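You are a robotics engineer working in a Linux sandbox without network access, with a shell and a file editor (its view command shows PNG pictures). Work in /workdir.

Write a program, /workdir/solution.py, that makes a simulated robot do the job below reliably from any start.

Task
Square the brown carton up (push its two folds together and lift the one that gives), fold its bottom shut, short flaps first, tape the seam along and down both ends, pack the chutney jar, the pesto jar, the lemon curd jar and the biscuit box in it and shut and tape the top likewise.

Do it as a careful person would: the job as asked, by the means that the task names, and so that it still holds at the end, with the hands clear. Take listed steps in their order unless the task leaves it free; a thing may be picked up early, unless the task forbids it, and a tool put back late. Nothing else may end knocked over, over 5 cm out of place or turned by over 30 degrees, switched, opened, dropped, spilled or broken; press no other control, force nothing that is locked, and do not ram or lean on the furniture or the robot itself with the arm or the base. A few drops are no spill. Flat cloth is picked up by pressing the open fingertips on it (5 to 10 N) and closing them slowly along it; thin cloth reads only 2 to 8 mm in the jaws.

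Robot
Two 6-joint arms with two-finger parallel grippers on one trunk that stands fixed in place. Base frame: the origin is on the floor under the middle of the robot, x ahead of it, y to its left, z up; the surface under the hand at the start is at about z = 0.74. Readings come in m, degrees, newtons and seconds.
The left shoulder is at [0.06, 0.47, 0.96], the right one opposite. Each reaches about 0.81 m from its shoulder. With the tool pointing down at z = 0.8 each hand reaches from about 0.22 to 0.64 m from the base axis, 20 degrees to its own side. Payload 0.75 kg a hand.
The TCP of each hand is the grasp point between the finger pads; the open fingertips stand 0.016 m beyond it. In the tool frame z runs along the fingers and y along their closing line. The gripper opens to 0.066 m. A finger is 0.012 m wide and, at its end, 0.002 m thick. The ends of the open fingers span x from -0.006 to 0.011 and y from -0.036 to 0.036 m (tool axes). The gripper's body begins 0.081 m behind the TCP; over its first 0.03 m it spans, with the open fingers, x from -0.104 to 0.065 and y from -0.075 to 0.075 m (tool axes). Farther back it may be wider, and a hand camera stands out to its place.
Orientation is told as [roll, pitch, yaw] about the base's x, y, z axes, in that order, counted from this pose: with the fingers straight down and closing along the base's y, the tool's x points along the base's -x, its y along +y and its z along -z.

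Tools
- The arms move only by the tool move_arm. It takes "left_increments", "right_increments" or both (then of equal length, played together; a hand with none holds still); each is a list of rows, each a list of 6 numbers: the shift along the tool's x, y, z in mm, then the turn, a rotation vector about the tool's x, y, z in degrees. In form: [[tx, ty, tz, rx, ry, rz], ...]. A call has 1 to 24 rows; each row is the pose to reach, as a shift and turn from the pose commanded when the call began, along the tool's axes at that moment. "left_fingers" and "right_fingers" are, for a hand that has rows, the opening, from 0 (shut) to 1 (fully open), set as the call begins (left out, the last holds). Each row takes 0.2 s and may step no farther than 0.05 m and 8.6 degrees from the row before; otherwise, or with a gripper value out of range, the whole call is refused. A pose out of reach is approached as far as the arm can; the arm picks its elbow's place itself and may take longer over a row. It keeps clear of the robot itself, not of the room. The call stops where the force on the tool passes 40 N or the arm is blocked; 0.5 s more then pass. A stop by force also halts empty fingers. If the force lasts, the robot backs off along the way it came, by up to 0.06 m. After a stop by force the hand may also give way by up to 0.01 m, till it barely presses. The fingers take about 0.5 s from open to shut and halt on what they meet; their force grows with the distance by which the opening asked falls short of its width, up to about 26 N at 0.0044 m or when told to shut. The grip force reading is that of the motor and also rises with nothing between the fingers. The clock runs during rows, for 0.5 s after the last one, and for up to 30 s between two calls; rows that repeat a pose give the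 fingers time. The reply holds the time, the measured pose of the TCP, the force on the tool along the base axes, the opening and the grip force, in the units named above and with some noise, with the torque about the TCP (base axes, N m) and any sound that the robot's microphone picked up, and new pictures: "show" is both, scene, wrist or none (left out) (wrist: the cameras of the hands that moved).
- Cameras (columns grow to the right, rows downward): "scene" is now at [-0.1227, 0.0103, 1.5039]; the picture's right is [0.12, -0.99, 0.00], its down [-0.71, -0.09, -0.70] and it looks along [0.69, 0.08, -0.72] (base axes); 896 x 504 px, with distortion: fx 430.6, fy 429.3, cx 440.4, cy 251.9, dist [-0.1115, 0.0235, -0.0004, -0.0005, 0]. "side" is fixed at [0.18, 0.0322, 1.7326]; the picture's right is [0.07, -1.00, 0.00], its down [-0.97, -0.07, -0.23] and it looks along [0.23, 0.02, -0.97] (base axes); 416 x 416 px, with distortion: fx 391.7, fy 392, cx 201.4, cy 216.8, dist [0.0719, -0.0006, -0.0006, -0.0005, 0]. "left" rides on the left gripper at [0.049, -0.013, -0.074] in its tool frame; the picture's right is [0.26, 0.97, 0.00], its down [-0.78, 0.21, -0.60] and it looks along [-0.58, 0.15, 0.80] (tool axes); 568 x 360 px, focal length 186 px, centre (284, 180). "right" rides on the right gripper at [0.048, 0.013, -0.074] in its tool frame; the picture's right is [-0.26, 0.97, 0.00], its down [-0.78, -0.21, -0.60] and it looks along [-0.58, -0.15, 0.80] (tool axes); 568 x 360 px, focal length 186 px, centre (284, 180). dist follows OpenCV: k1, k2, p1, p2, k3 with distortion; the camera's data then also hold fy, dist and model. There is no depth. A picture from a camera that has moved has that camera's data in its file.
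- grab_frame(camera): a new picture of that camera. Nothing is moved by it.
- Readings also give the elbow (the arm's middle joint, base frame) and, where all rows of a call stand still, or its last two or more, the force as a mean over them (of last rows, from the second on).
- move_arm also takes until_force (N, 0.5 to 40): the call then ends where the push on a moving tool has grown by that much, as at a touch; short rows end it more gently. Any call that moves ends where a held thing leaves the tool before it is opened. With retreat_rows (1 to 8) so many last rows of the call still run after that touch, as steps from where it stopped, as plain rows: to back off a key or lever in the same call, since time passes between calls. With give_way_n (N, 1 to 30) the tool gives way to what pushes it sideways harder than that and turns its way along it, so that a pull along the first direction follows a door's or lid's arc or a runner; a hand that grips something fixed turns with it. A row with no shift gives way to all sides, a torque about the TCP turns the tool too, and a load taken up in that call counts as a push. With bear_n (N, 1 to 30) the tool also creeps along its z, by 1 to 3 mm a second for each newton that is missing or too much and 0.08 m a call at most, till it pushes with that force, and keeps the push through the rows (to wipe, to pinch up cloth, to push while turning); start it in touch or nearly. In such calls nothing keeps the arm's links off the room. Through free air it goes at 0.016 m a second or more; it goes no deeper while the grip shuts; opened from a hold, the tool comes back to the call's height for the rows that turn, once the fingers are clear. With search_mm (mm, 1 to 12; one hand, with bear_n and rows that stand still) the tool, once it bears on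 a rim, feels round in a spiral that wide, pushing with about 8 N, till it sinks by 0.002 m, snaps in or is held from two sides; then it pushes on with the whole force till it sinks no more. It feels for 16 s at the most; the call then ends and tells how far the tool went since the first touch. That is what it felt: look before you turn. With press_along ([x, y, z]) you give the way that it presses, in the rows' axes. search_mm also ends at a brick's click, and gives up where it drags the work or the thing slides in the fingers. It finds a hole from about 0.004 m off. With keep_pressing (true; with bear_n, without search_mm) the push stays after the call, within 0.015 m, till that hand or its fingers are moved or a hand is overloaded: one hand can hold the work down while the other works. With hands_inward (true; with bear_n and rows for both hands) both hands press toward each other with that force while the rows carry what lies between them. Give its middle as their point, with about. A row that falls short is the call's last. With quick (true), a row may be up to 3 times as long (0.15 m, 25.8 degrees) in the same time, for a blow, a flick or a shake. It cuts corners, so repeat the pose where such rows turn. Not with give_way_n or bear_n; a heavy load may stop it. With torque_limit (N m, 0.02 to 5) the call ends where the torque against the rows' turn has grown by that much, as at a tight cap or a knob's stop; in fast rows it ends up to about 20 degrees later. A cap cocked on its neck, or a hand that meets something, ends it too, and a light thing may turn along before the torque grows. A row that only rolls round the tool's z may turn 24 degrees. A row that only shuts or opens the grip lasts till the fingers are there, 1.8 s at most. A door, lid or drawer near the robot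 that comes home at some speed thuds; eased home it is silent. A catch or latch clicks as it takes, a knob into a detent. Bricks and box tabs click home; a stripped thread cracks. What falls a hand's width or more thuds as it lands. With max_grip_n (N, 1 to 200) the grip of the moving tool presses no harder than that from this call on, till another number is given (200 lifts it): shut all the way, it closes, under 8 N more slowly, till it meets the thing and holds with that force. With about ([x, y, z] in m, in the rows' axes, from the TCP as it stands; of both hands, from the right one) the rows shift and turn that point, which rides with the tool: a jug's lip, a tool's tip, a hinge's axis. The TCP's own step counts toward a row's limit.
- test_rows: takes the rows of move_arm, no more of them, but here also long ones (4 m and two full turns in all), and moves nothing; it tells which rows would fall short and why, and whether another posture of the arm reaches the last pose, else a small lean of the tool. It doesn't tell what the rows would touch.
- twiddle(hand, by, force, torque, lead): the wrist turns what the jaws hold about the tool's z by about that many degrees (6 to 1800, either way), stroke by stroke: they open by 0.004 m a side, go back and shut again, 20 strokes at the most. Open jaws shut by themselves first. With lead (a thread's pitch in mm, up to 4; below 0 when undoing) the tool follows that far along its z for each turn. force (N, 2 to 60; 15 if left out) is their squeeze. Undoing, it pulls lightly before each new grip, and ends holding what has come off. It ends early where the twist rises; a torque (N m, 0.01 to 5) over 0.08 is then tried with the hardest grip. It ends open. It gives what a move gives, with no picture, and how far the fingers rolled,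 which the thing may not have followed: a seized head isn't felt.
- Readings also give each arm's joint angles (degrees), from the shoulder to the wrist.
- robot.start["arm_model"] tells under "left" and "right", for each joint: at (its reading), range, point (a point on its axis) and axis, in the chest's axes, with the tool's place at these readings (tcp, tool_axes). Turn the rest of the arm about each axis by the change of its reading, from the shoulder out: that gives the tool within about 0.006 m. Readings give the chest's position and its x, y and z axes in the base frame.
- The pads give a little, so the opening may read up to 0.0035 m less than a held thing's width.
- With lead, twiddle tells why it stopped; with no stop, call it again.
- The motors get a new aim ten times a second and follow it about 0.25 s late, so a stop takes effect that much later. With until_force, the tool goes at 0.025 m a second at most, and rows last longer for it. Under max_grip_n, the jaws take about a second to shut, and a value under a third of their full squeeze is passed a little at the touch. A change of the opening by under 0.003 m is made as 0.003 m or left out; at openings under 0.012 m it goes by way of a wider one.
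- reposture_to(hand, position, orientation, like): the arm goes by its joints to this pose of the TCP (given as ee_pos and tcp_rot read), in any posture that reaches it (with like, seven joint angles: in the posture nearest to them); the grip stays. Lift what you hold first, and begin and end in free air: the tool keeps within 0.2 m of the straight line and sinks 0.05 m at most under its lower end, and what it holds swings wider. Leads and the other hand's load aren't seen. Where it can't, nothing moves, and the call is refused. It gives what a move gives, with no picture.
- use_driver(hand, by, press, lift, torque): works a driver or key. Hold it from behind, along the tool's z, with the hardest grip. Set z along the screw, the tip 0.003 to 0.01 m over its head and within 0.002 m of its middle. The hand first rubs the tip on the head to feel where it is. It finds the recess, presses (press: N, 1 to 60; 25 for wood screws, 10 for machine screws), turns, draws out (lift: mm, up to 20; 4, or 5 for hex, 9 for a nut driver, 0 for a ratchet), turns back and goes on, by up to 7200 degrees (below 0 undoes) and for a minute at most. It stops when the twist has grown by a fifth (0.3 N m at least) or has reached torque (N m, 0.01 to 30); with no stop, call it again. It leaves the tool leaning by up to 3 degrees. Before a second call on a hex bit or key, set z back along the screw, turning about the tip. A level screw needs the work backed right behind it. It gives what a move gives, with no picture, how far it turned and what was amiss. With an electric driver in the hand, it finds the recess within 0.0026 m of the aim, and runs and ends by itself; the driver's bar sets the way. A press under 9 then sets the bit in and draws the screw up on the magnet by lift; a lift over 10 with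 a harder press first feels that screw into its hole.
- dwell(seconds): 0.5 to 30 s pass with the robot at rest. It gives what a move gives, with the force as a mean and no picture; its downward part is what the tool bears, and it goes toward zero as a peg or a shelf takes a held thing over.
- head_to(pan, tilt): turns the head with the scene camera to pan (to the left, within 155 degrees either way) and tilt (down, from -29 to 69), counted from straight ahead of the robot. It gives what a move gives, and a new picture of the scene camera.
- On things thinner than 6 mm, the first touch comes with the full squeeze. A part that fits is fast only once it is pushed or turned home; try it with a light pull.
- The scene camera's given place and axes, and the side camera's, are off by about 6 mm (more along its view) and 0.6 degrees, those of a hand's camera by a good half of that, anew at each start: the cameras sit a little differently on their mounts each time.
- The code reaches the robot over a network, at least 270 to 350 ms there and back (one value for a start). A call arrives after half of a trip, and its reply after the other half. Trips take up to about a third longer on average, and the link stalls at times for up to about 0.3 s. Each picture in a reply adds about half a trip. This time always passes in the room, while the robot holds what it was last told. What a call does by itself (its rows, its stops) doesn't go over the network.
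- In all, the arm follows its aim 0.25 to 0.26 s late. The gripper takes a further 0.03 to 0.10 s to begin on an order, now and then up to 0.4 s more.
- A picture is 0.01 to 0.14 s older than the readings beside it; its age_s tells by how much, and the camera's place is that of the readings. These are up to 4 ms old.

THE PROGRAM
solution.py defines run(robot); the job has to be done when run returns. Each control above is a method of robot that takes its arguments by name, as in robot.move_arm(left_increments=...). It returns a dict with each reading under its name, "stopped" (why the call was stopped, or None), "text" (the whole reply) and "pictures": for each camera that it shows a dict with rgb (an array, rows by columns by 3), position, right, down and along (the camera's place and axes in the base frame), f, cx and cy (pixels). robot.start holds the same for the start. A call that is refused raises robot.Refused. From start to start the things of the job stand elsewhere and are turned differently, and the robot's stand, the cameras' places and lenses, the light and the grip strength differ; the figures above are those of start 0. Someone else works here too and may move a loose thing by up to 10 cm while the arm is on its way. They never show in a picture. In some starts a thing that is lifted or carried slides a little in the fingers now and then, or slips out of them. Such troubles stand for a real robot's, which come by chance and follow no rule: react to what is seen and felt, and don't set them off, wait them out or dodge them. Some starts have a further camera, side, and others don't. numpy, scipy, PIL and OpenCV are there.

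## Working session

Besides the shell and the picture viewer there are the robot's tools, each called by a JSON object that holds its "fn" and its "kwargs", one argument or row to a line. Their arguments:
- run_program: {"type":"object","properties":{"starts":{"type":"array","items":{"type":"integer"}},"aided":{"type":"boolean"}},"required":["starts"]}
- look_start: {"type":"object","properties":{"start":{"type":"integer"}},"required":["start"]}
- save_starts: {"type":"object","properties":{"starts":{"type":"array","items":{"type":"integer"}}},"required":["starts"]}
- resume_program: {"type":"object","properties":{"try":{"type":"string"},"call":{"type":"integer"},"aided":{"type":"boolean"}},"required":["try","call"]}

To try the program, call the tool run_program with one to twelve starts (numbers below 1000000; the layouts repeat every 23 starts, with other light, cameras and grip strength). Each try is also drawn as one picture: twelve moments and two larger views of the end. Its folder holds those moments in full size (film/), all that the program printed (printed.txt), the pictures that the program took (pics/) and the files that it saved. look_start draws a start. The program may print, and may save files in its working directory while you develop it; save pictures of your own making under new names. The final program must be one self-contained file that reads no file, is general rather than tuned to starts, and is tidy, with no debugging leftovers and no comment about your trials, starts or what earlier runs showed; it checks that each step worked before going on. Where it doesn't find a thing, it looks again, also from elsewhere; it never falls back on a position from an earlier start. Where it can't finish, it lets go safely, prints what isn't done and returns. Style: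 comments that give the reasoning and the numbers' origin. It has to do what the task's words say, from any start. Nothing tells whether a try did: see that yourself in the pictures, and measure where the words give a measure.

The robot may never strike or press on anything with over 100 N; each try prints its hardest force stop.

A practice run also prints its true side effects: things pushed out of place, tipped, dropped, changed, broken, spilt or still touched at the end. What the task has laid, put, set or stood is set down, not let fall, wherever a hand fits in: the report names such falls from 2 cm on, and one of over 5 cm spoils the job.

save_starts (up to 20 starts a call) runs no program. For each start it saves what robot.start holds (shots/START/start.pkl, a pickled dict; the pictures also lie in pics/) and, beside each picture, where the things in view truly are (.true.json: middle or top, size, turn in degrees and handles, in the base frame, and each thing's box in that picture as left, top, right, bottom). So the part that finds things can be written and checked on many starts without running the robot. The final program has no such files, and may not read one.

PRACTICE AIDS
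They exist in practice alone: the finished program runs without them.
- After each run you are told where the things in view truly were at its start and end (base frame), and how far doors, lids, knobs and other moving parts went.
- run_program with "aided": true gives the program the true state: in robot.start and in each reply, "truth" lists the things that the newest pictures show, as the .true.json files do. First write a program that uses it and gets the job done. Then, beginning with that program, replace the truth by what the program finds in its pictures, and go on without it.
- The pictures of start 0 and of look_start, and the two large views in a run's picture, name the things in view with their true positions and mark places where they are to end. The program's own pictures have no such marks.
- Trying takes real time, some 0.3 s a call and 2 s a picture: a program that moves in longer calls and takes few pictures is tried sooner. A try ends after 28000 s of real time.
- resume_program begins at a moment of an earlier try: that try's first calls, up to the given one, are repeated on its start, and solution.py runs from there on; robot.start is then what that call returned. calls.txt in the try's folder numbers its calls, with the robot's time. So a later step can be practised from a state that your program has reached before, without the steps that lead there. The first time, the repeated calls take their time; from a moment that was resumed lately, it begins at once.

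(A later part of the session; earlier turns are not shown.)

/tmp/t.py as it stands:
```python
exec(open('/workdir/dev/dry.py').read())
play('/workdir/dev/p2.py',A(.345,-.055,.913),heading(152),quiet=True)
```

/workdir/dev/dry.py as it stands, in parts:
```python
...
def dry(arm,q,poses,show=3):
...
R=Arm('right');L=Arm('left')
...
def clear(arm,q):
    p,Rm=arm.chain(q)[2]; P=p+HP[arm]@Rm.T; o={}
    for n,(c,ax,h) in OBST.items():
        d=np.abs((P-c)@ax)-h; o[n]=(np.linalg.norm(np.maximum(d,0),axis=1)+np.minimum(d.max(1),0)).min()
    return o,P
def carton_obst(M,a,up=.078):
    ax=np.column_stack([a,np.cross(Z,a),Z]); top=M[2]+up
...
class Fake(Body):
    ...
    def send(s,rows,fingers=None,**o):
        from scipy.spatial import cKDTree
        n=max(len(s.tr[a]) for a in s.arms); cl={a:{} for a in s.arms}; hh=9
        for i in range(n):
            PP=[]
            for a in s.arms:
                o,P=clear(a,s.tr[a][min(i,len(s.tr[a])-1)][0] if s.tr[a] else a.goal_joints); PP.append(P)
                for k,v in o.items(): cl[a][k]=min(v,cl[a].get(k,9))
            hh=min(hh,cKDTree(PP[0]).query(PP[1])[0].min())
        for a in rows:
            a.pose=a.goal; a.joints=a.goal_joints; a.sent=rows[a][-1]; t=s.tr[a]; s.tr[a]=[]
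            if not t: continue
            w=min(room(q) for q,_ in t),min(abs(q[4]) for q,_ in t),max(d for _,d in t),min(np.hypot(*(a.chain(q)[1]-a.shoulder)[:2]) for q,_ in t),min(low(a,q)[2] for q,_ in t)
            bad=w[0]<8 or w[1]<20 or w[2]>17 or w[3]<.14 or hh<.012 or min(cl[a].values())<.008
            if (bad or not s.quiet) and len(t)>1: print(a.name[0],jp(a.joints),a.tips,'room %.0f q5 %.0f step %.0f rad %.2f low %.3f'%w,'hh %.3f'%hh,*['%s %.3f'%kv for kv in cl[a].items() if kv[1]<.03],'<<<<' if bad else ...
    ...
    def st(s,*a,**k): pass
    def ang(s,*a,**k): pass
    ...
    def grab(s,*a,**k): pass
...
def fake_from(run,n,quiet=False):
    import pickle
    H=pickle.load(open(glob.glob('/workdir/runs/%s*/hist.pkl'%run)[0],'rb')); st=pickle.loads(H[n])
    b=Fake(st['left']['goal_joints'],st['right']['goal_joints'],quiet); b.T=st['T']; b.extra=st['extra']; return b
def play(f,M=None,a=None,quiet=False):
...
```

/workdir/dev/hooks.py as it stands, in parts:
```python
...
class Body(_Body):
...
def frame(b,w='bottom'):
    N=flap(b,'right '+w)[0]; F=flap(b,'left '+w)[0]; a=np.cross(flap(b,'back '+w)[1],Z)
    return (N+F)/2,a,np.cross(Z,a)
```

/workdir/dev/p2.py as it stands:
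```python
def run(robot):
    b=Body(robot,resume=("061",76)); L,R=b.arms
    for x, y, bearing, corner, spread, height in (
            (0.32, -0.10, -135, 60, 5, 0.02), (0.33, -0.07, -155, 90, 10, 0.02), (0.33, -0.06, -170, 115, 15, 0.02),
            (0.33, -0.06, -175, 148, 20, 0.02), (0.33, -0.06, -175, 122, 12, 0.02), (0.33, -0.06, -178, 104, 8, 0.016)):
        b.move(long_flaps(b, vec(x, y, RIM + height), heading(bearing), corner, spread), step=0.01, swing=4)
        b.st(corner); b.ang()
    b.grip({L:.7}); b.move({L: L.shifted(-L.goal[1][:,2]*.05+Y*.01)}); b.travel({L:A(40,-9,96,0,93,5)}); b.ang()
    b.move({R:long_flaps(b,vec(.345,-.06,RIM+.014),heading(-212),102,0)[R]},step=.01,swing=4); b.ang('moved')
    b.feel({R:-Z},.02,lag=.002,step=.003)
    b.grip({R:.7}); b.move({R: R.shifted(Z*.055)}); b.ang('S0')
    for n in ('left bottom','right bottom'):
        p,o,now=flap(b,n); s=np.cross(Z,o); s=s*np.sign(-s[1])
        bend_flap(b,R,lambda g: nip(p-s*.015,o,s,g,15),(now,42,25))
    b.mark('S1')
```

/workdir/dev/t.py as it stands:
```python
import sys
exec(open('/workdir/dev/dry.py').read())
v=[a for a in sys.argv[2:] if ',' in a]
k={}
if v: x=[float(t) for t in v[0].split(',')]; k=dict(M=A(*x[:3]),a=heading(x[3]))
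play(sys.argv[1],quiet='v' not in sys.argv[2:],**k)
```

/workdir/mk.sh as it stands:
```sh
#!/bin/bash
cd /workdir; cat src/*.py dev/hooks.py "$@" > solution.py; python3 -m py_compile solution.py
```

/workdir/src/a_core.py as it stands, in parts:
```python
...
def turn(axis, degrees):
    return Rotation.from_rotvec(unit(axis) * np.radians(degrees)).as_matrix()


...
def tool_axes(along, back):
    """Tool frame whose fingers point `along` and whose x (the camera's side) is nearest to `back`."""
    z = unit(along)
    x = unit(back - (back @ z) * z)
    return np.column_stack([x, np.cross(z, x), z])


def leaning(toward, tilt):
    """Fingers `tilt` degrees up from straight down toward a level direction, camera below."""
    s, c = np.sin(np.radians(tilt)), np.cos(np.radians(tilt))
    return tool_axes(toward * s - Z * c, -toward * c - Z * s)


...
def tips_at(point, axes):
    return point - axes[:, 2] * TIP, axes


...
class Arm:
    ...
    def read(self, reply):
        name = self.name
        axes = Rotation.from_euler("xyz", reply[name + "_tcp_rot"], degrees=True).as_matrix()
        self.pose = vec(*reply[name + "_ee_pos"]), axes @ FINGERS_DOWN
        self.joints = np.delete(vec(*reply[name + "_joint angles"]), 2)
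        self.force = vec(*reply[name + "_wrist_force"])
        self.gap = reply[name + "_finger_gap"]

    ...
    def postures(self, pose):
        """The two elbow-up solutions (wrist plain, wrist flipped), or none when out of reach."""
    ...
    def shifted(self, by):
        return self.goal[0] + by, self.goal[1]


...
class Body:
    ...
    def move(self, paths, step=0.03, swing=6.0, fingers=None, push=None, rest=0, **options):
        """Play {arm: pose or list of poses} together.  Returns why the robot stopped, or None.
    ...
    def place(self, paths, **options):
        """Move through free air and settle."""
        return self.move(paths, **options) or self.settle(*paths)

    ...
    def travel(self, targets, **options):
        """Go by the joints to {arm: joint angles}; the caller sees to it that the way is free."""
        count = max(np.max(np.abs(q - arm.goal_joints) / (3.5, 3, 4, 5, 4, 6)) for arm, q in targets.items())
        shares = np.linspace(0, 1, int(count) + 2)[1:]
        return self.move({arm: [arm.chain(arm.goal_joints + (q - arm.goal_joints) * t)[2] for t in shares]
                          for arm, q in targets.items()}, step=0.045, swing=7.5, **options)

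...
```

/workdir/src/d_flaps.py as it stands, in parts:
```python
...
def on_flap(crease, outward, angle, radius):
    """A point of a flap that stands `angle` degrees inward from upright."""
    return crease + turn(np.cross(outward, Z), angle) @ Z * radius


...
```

{"fn": "resume_program", "kwargs": {
  "try": "072_start0",
  "call": 179,
  "aided": true
}}

```text
start 0: the program ran to its end; ended at 263 s after 21 calls; force stops 0; side effects: carton back bottom is still touched; carton front bottom is still touched; picture: runs/073_start0/film.png
truly, at the start (base frame, m): brown carton middle [0.358, 0.006, 0.742], turned -72.0 degrees; chutney jar middle [0.684, 0.192, 0.778], turned 73.0 degrees; brown carton inside top [0.316, -0.008, 0.818], turned -72.0 degrees; pesto jar middle [0.605, 0.204, 0.778], turned 82.0 degrees; lemon curd jar middle [0.526, 0.217, 0.778], turned 91.0 degrees; biscuit box middle [0.447, 0.229, 0.774], turned 81.0 degrees; brown carton back bottom flap middle [0.319, -0.164, 0.751], turned to 0.0 degrees (shut 90.0, open 0.0); brown carton back wall middle [0.404, -0.137, 0.751], turned to 178.0 degrees (shut 90.0, open 0.0); brown carton front bottom flap middle [0.274, -0.021, 0.742], turned to 0.0 degrees (shut 90.0, open 0.0); brown carton left bottom flap middle [0.27, 0.004, 0.748], turned to 0.0 degrees (shut 90.0, open 0.0); brown carton left wall middle [0.351, 0.03, 0.748], turned to 2.0 degrees (shut 90.0, open 0.0); brown carton back top flap middle [0.488, -0.11, 0.751], turned to 0.0 degrees (shut 90.0, open 0.0); brown carton front top flap middle [0.443, 0.033, 0.742], turned to 0.0 degrees (shut 90.0, open 0.0); brown carton left top flap middle [0.432, 0.055, 0.748], turned to 0.0 degrees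 (shut 90.0, open 0.0); pantry tray middle [0.558, 0.212, 0.746], turned 81.0 degrees
truly, at the end (base frame, m): brown carton middle [0.376, 0.007, 0.866], turned 149.0 degrees; chutney jar middle [0.684, 0.192, 0.778], turned 73.0 degrees; brown carton inside top [0.337, -0.058, 0.911], turned 149.0 degrees; pesto jar middle [0.605, 0.204, 0.778], turned 82.0 degrees; lemon curd jar middle [0.526, 0.217, 0.778], turned 91.0 degrees; biscuit box middle [0.447, 0.229, 0.774], turned 81.0 degrees; brown carton front bottom flap middle [0.357, -0.025, 0.917], turned to 90.3 degrees (shut 90.0, open 0.0); brown carton left bottom flap middle [0.39, -0.088, 0.913], turned to 90.0 degrees (shut 90.0, open 0.0); brown carton back bottom flap middle [0.311, -0.089, 0.925], turned to 78.2 degrees (shut 90.0, open 0.0); brown carton right bottom flap middle [0.279, -0.025, 0.913], turned to 90.0 degrees (shut 90.0, open 0.0); brown carton left wall middle [0.421, -0.109, 0.866], turned to 87.4 degrees (shut 90.0, open 0.0); brown carton back wall middle [0.292, -0.121, 0.866], turned to 92.6 degrees (shut 90.0, open 0.0); brown carton right wall middle [0.247, -0.004, 0.866], turned to 87.4 degrees (shut 90.0, open 0.0); brown carton front top flap middle [0.376, 0.006, 0.778], turned to 2.6 degrees (shut 90.0, open 0.0); brown carton left top flap middle [0.422, -0.11, 0.781], turned to -1.1 degrees (shut 90.0, open 0.0); brown carton right top flap middle [0.247, -0.005, 0.781], turned to 0.9 degrees (shut 90.0, open 0.0)
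truly, parts that move: brown carton back bottom flap turns from 90 (shut) to 0 (open) degrees: 0 at the start, -1.3 to 78.2 on the way, 78.2 at the end; brown carton back wall turns from 90 (shut) to 0 (open) degrees: 178 at the start, 92.1 to 178 on the way, 92.6 at the end; brown carton front bottom flap turns from 90 (shut) to 0 (open) degrees: 0 at the start, -13.9 to 90.3 on the way, 90.3 at the end; brown carton left bottom flap turns from 90 (shut) to 0 (open) degrees: 0 at the start, 0 to 90 on the way, 90 at the end; brown carton left wall turns from 90 (shut) to 0 (open) degrees: 2 at the start, 2 to 87.9 on the way, 87.4 at the end; brown carton back top flap turns from 90 (shut) to 0 (open) degrees: 0 at the start, 0 to 2.9 on the way, 2.9 at the end; brown carton front top flap turns from 90 (shut) to 0 (open) degrees: 0 at the start, -1.1 to 2.7 on the way, 2.6 at the end; brown carton left top flap turns from 90 (shut) to 0 (open) degrees: 0 at the start, -1.1 to 0 on the way, -1.1 at the end
```

```bash
cd /workdir && ./L | sed 's/ | c/|/'; python3 dev/mont.py last scene 1.0 4 280,100,700,450 -8:
```

```text
/workdir/runs/073_start0/ 04:40
3 #185 l tip[ 0.342 -0.047  0.918] lag[-1.  2. -7.] F[ 1.  3. 19.] g0.0000 r tip[ 0.339 -0.113  0.993] lag[-1. -1.  0.] F[-6. -8. -4.] g0.0659
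 #186 baB=8 frB=90 leB=90 lw=87 riB=90| [0.375, 0.006, 0.866] 149.0 90 
12 #187 l tip[ 0.342 -0.046  0.918] lag[-2.  2. -7.] F[-0.  5. 19.] g0.0000 r tip[ 0.344 -0.105  0.992] lag[-1. -0.  1.] F[ -6. -10.  -2.] g0.0659
 #188 baB=16 frB=90 leB=90 lw=87 riB=90| [0.376, 0.007, 0.866] 149.0 90 
20 #189 l tip[ 0.342 -0.046  0.918] lag[-2.  1. -7.] F[-1.  4. 19.] g0.0000 r tip[ 0.348 -0.099  0.989] lag[-0.  1.  1.] F[ -6. -10.   0.] g0.0659
 #190 baB=23 frB=90 leB=90 lw=87 riB=90| [0.376, 0.007, 0.866] 149.0 90 
30 #191 l tip[ 0.343 -0.046  0.918] lag[-2.  1. -7.] F[-1.  4. 19.] g0.0000 r tip[ 0.354 -0.089  0.984] lag[-1.  0.  3.] F[ -6. -10.   0.] g0.0659
 #192 baB=34 frB=90 leB=90 lw=87 riB=90| [0.376, 0.007, 0.866] 149.0 90 
45 #193 l tip[ 0.343 -0.046  0.918] lag[-2.  1. -7.] F[-0.  3. 19.] g0.0000 r tip[ 0.36  -0.079  0.975] lag[-1.  0.  1.] F[-5. -8.  3.] g0.0659
 #194 baB=47 frB=90 leB=90 lw=87 riB=90| [0.376, 0.007, 0.866] 149.0 90 
60 #195 l tip[ 0.343 -0.046  0.918] lag[-2.  1. -7.] F[-0.  3. 19.] g0.0000 r tip[ 0.365 -0.071  0.962] lag[-3. -1.  0.] F[-4. -8.  2.] g0.0659
 #196 baB=61 frB=90 leB=90 lw=87 riB=90| [0.376, 0.007, 0.866] 149.0 90 
75 #197 l tip[ 0.342 -0.046  0.918] lag[-2.  2. -7.] F[-1.  2. 18.] g0.0000 r tip[ 0.366 -0.07   0.951] lag[-3. -1. -3.] F[ 2.  0. 13.] g0.0653
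 #198 baB=72 frB=90 leB=90 lw=87 riB=90| [0.376, 0.006, 0.866] 149.0 90 
90 #199 l tip[ 0.343 -0.045  0.917] lag[-3.  1. -7.] F[ 0.  4. 18.] g0.0000 r tip[ 0.367 -0.069  0.947] lag[ -5.  -3. -12.] F[ 2. -1. 19.] g0.0653
 #200 baB=77 frB=90 frT=3 leB=90 lw=87 riB=90| [0.376, 0.007, 0.866] 149.0 90 
/workdir/runs/073_start0 8 (1680, 700)
```

View /workdir/v/m.png

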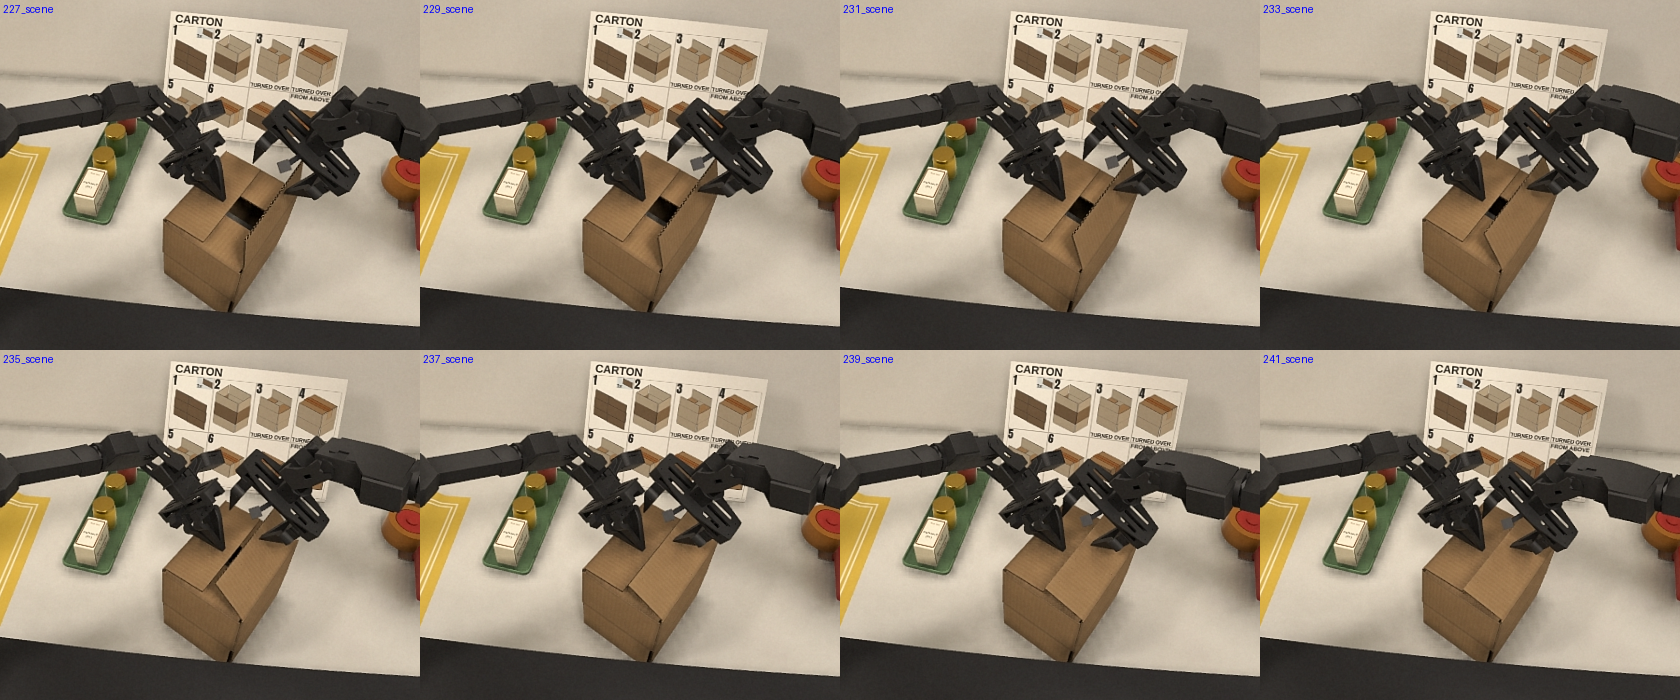

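```bash
cd /workdir
cat > dev/q5.py <<'E'
def run(robot):
    b=Body(robot,resume=("073",200)); L,R=b.arms
    M,a,s=frame(b); Lc=M-s*.0767+Z*.004; Rc=M+s*.0767+Z*.004
    b.grab('right','left','side')
    def right(g,l,r=.062,off=-.03):
        ax=turn(Z,-4)@turn(a,-l)@tool_axes(-Z,a); y=ax[:,1]*np.sign(ax[:,1]@-s)
        return tips_at(on_flap(Rc+a*off,s,g,r)+turn(np.cross(s,Z),g)@s*.003+y*.034,ax)
    for g,l,f,r in ((90,18,4,.052),(90,10,6,.052),(92,3,8,.05)):
        b.move({R:right(g,l,r)},step=.01,push={R:-Z*f}); b.st(g); b.ang()
    b.grab('right','left','side')
E
python3 dev/t.py dev/q5.py v; ./mk.sh dev/q5.py
```

```text
r    52    19    88     1    55    87 [ 0.366 -0.066  0.931] room 51 q5 49 step 5 rad 0.42 low 0.919 hh 0.007 box 0.012 <<<<
r    53    24    79     1    66    87 [ 0.366 -0.066  0.926] room 46 q5 61 step 6 rad 0.45 low 0.919 hh 0.004 box 0.010 <<<<
r    53    30    71     0    76    87 [ 0.366 -0.067  0.92 ] room 40 q5 71 step 5 rad 0.48 low 0.918 hh 0.002 box 0.005 <<<<
```

{"fn": "resume_program", "kwargs": {
  "try": "073_start0",
  "call": 200,
  "aided": true
}}

```text
start 0: the program ran to its end; ended at 271 s after 12 calls; force stops 0; side effects: carton back bottom is still touched; carton front bottom is still touched; picture: runs/074_start0/film.png
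truly, at the start (base frame, m): brown carton middle [0.358, 0.006, 0.742], turned -72.0 degrees; chutney jar middle [0.684, 0.192, 0.778], turned 73.0 degrees; brown carton inside top [0.316, -0.008, 0.818], turned -72.0 degrees; pesto jar middle [0.605, 0.204, 0.778], turned 82.0 degrees; lemon curd jar middle [0.526, 0.217, 0.778], turned 91.0 degrees; biscuit box middle [0.447, 0.229, 0.774], turned 81.0 degrees; brown carton back bottom flap middle [0.319, -0.164, 0.751], turned to 0.0 degrees (shut 90.0, open 0.0); brown carton back wall middle [0.404, -0.137, 0.751], turned to 178.0 degrees (shut 90.0, open 0.0); brown carton front bottom flap middle [0.274, -0.021, 0.742], turned to 0.0 degrees (shut 90.0, open 0.0); brown carton left bottom flap middle [0.27, 0.004, 0.748], turned to 0.0 degrees (shut 90.0, open 0.0); brown carton left wall middle [0.351, 0.03, 0.748], turned to 2.0 degrees (shut 90.0, open 0.0); brown carton back top flap middle [0.488, -0.11, 0.751], turned to 0.0 degrees (shut 90.0, open 0.0); brown carton front top flap middle [0.443, 0.033, 0.742], turned to 0.0 degrees (shut 90.0, open 0.0); brown carton left top flap middle [0.432, 0.055, 0.748], turned to 0.0 degrees (shut 90.0, open 0.0); pantry tray middle [0.558, 0.212, 0.746], turned 81.0 degrees
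truly, at the end (base frame, m): brown carton middle [0.394, 0.023, 0.862], turned 150.0 degrees; chutney jar middle [0.684, 0.192, 0.778], turned 73.0 degrees; brown carton inside top [0.356, -0.043, 0.908], turned 150.0 degrees; pesto jar middle [0.605, 0.204, 0.778], turned 82.0 degrees; lemon curd jar middle [0.526, 0.217, 0.778], turned 91.0 degrees; biscuit box middle [0.447, 0.229, 0.774], turned 81.0 degrees; brown carton front bottom flap middle [0.375, -0.009, 0.913], turned to 90.3 degrees (shut 90.0, open 0.0); brown carton back bottom flap middle [0.328, -0.078, 0.935], turned to 58.3 degrees (shut 90.0, open 0.0); brown carton left bottom flap middle [0.409, -0.072, 0.91], turned to 90.0 degrees (shut 90.0, open 0.0); brown carton right bottom flap middle [0.297, -0.011, 0.911], turned to 90.0 degrees (shut 90.0, open 0.0); brown carton back wall middle [0.312, -0.107, 0.865], turned to 92.6 degrees (shut 90.0, open 0.0); brown carton right wall middle [0.264, 0.009, 0.864], turned to 87.4 degrees (shut 90.0, open 0.0); brown carton right top flap middle [0.264, 0.008, 0.779], turned to -0.2 degrees (shut 90.0, open 0.0); brown carton back top flap middle [0.307, -0.115, 0.777], turned to -11.3 degrees (shut 90.0, open 0.0); pantry tray middle [0.558, 0.212, 0.746], turned 81.0 degrees; leaflet middle [0.766, -0.109, 0.873], turned -94.0 degrees
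truly, parts that move: brown carton back bottom flap turns from 90 (shut) to 0 (open) degrees: 0 at the start, -1.3 to 78.5 on the way, 58.3 at the end; brown carton back wall turns from 90 (shut) to 0 (open) degrees: 178 at the start, 92.6 to 178 on the way, 92.6 at the end; brown carton front bottom flap turns from 90 (shut) to 0 (open) degrees: 0 at the start, 0 to 90.3 on the way, 90.3 at the end; brown carton left bottom flap turns from 90 (shut) to 0 (open) degrees: 0 at the start, 0 to 90 on the way, 90 at the end; brown carton left wall turns from 90 (shut) to 0 (open) degrees: 2 at the start, 2 to 87.4 on the way, 87.4 at the end; brown carton back top flap turns from 90 (shut) to 0 (open) degrees: 0 at the start, -11.7 to 2.6 on the way, -11.3 at the end; brown carton front top flap turns from 90 (shut) to 0 (open) degrees: 0 at the start, 0 to 0 on the way, 0 at the end; brown carton left top flap turns from 90 (shut) to 0 (open) degrees: 0 at the start, -1.1 to 0 on the way, -1.1 at the end
```

```bash
cd /workdir && ./L | sed 's/ | c/|/'; python3 dev/mont.py last right,left 1.4 2 0,0,568,360 -4:
```

```text
/workdir/runs/074_start0/ 04:42
90 #204 l tip[ 0.346 -0.041  0.917] lag[-6. -4. -6.] F[-1. 10. 20.] g0.0000 r tip[ 0.369 -0.068  0.939] lag[-3.  1. -9.] F[ -9. -14.  13.] g0.0640
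 #205 baB=78 baT=-3 frB=90 leB=90 riB=90| [0.379, 0.012, 0.866] 149.0 90 
90 #206 l tip[ 0.353 -0.035  0.916] lag[-12.  -9.  -6.] F[-1. 15. 18.] g0.0000 r tip[ 0.372 -0.067  0.937] lag[ -6.   2. -11.] F[-10. -18.  14.] g0.0638
 #207 baB=74 baT=-8 frB=90 leB=90 riB=90| [0.386, 0.018, 0.865] 149.0 90 
92 #208 l tip[ 0.362 -0.029  0.914] lag[-21. -15.  -4.] F[ 2. 14. 17.] g0.0000 r tip[ 0.374 -0.07   0.942] lag[ -8.   3. -22.] F[-15. -24.  21.] g0.0655
 #209 baB=58 baT=-11 frB=90 leB=90 riB=90| [0.394, 0.023, 0.862] 150.0 89 
/workdir/runs/074_start0 4 (1590, 1006)
```

View /workdir/v/m.png

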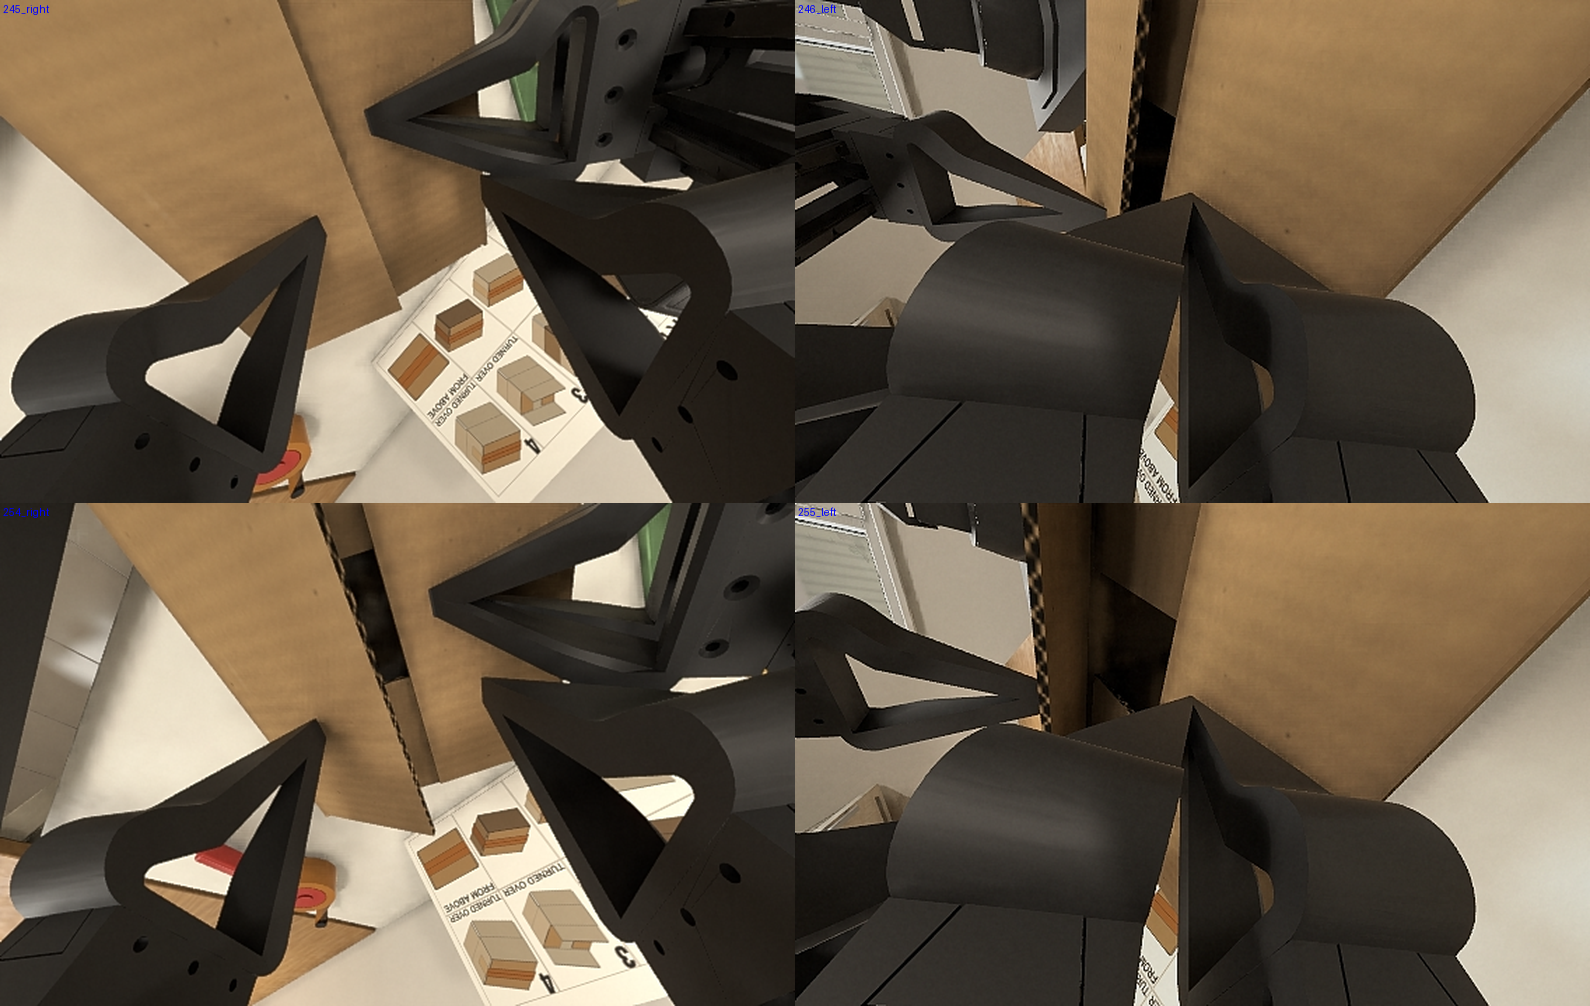

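```bash
cd /workdir
python3 - <<'E'
s=open('dev/dry.py').read()
s=s.replace("OBST={}\n","""OBST={}
GAP={R:.066,L:.066}
def fingerpts(g):
    P=[]
    for z in np.linspace(.016,-.081,12):
        t=(.016-z)/.075; w=.002+.04*min(t,1); x=.006+.014*min(t,1)
        P+=[(i,sg*(g/2+j),z) for sg in(1,-1) for i in(-x,0,x) for j in np.linspace(0,w,4)]
    return np.array(P)
""")
s=s.replace("    return o,P\n","    return o,np.vstack([P,p+fingerpts(GAP[arm])@Rm.T])\n")
s=s.replace("        from scipy.spatial import cKDTree\n","        from scipy.spatial import cKDTree\n        for a,f in (fingers or {}).items(): GAP[a]=.066*f\n")
s=s.replace("b.T=st['T']; b.extra=st['extra']; return b","b.T=st['T']; b.extra=st['extra']; GAP[L]=st['left']['gap']; GAP[R]=st['right']['gap']; return b")
open('dev/dry.py','w').write(s)
E
cat > dev/q5.py <<'E'
def run(robot):
    b=Body(robot,resume=("074",179)); L,R=b.arms
    M,a,s=frame(b); Lc=M-s*.0767+Z*.004; Rc=M+s*.0767+Z*.004
    b.move({L:L.shifted(-Z*.003)},push={L:-Z*7})
    def right(g,l,r=.06,off=-.03):
        ax=turn(s,-12)@turn(a,-l)@tool_axes(-Z,a)
        return tips_at(on_flap(Rc+a*off,s,g,r)+turn(np.cross(s,Z),g)@s*.004,ax)
    b.move({R:R.shifted(s*.07+Z*.02)},fingers={R:0})
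    b.travel({R:R.postures((right(-14,30)[0]+Z*.05,right(0,30)[1]))[0]})
    b.place({R:right(-14,30)},step=.015)
    for g,f in ((3,4),(12,7),(20,7),(30,5),(45,4),(60,4),(75,4),(90,4),(94,7)):
        b.move({R:right(g,30)},step=.01,push={R:turn(np.cross(s,Z),g)@-s*f}); b.st(g); b.ang()
    M,a,s=frame(b); Lc=M-s*.0767+Z*.004
    b.move({L:[L.shifted(Z*.03-s*.005),L.shifted(Z*.07-s*.04)]},push={L:0*Z},step=.012); b.ang('off')
    ax=turn(a,12)@leaning(-a,35)
    def left(g,r=.047,ax=ax):
        y=ax[:,1]*np.sign(ax[:,1]@s)
        return tips_at(on_flap(Lc+a*.062,-s,g,r)+turn(np.cross(-s,Z),g)@-s*.005+y*.034,ax)
    b.move({L:L.shifted(Z*.03+a*.04)},fingers={L:1})
    b.travel({L:L.postures((left(25,.055)[0]+Z*.03,ax))[0]})
    b.place({L:left(28,.055)},step=.015); b.ang()
    for g,r in ((50,.052),(70,.048),(88,.044)):
        b.move({L:left(g,r)},step=.01,push={L:-Z*3}); b.st(g); b.ang()
    b.move({L:left(96,.042,leaning(-a,35))},step=.01,push={L:-Z*9}); b.st(g); b.ang()
    b.move({R:R.shifted(Z*.1+s*.05)},push={R:0*Z}); b.ang('held')
E
UP=.003 python3 dev/t.py dev/q5.py v; ./mk.sh dev/q5.py
```

```text
l    46    40    70    54    66    -7 [ 0.34  -0.044  0.91 ] room 30 q5 66 step 0 rad 0.52 low 0.883 hh 0.059 
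r    54     7    83     0    90    -9 [ 0.294 -0.148  1.034] room 35 q5 90 step 7 rad 0.40 low 1.021 hh 0.073 
r    41    -9   110    23    55    66 [ 0.311 -0.155  1.024] room 39 q5 55 step 6 rad 0.31 low 1.007 hh 0.106 
r    41    -6   117    27    46    60 [ 0.311 -0.155  0.974] room 61 q5 46 step 2 rad 0.31 low 0.957 hh 0.124 
r    42    -3   114    26    46    62 [ 0.32  -0.14   0.977] room 63 q5 46 step 2 rad 0.31 low 0.958 hh 0.109 
r    44     2   109    26    46    63 [ 0.334 -0.116  0.971] room 68 q5 46 step 1 rad 0.34 low 0.953 hh 0.082 
r    44     4   107    26    44    63 [ 0.341 -0.105  0.962] room 66 q5 44 step 1 rad 0.36 low 0.945 hh 0.067 
r    45     7   106    26    43    63 [ 0.346 -0.096  0.95 ] room 63 q5 43 step 1 rad 0.37 low 0.933 hh 0.053 
r    45     9   106    27    41    62 [ 0.35  -0.09   0.936] room 61 q5 41 step 1 rad 0.38 low 0.919 hh 0.043 
r    45    11   107    29    38    60 [ 0.351 -0.087  0.921] room 59 q5 38 step 1 rad 0.38 low 0.903 hh 0.036 
l    41    34    67    51    75    -2 [ 0.361 -0.01   0.98 ] room 31 q5 67 step 1 rad 0.51 low 0.893 hh 0.036 
l    42    25    77    51    74    -2 [0.326 0.011 1.01 ] room 41 q5 74 step 5 rad 0.47 low 0.968 hh 0.054 
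l    69    11    92   -19    44    52 [ 0.293 -0.005  1.006] room 46 q5 44 step 5 rad 0.41 low 0.955 hh 0.047 
l    69    12    95   -21    39    55 [ 0.292 -0.007  0.975] room 58 q5 39 step 2 rad 0.41 low 0.967 hh 0.046 
l    71    15    94   -23    38    58 [ 0.284 -0.02   0.961] room 55 q5 38 step 1 rad 0.41 low 0.954 hh 0.049 
l    72    17    95   -25    37    61 [ 0.281 -0.026  0.945] room 53 q5 37 step 1 rad 0.42 low 0.938 hh 0.050 
l    72    18    96   -26    34    62 [ 0.28  -0.026  0.931] room 52 q5 34 step 1 rad 0.42 low 0.923 hh 0.053 
l    75    23    90   -34    46    64 [ 0.281 -0.026  0.918] room 47 q5 40 step 6 rad 0.43 low 0.918 hh 0.044 
r    43    -4   106    23    53    67 [ 0.326 -0.13   1.017] room 63 q5 41 step 4 rad 0.33 low 0.924 hh 0.039 
```

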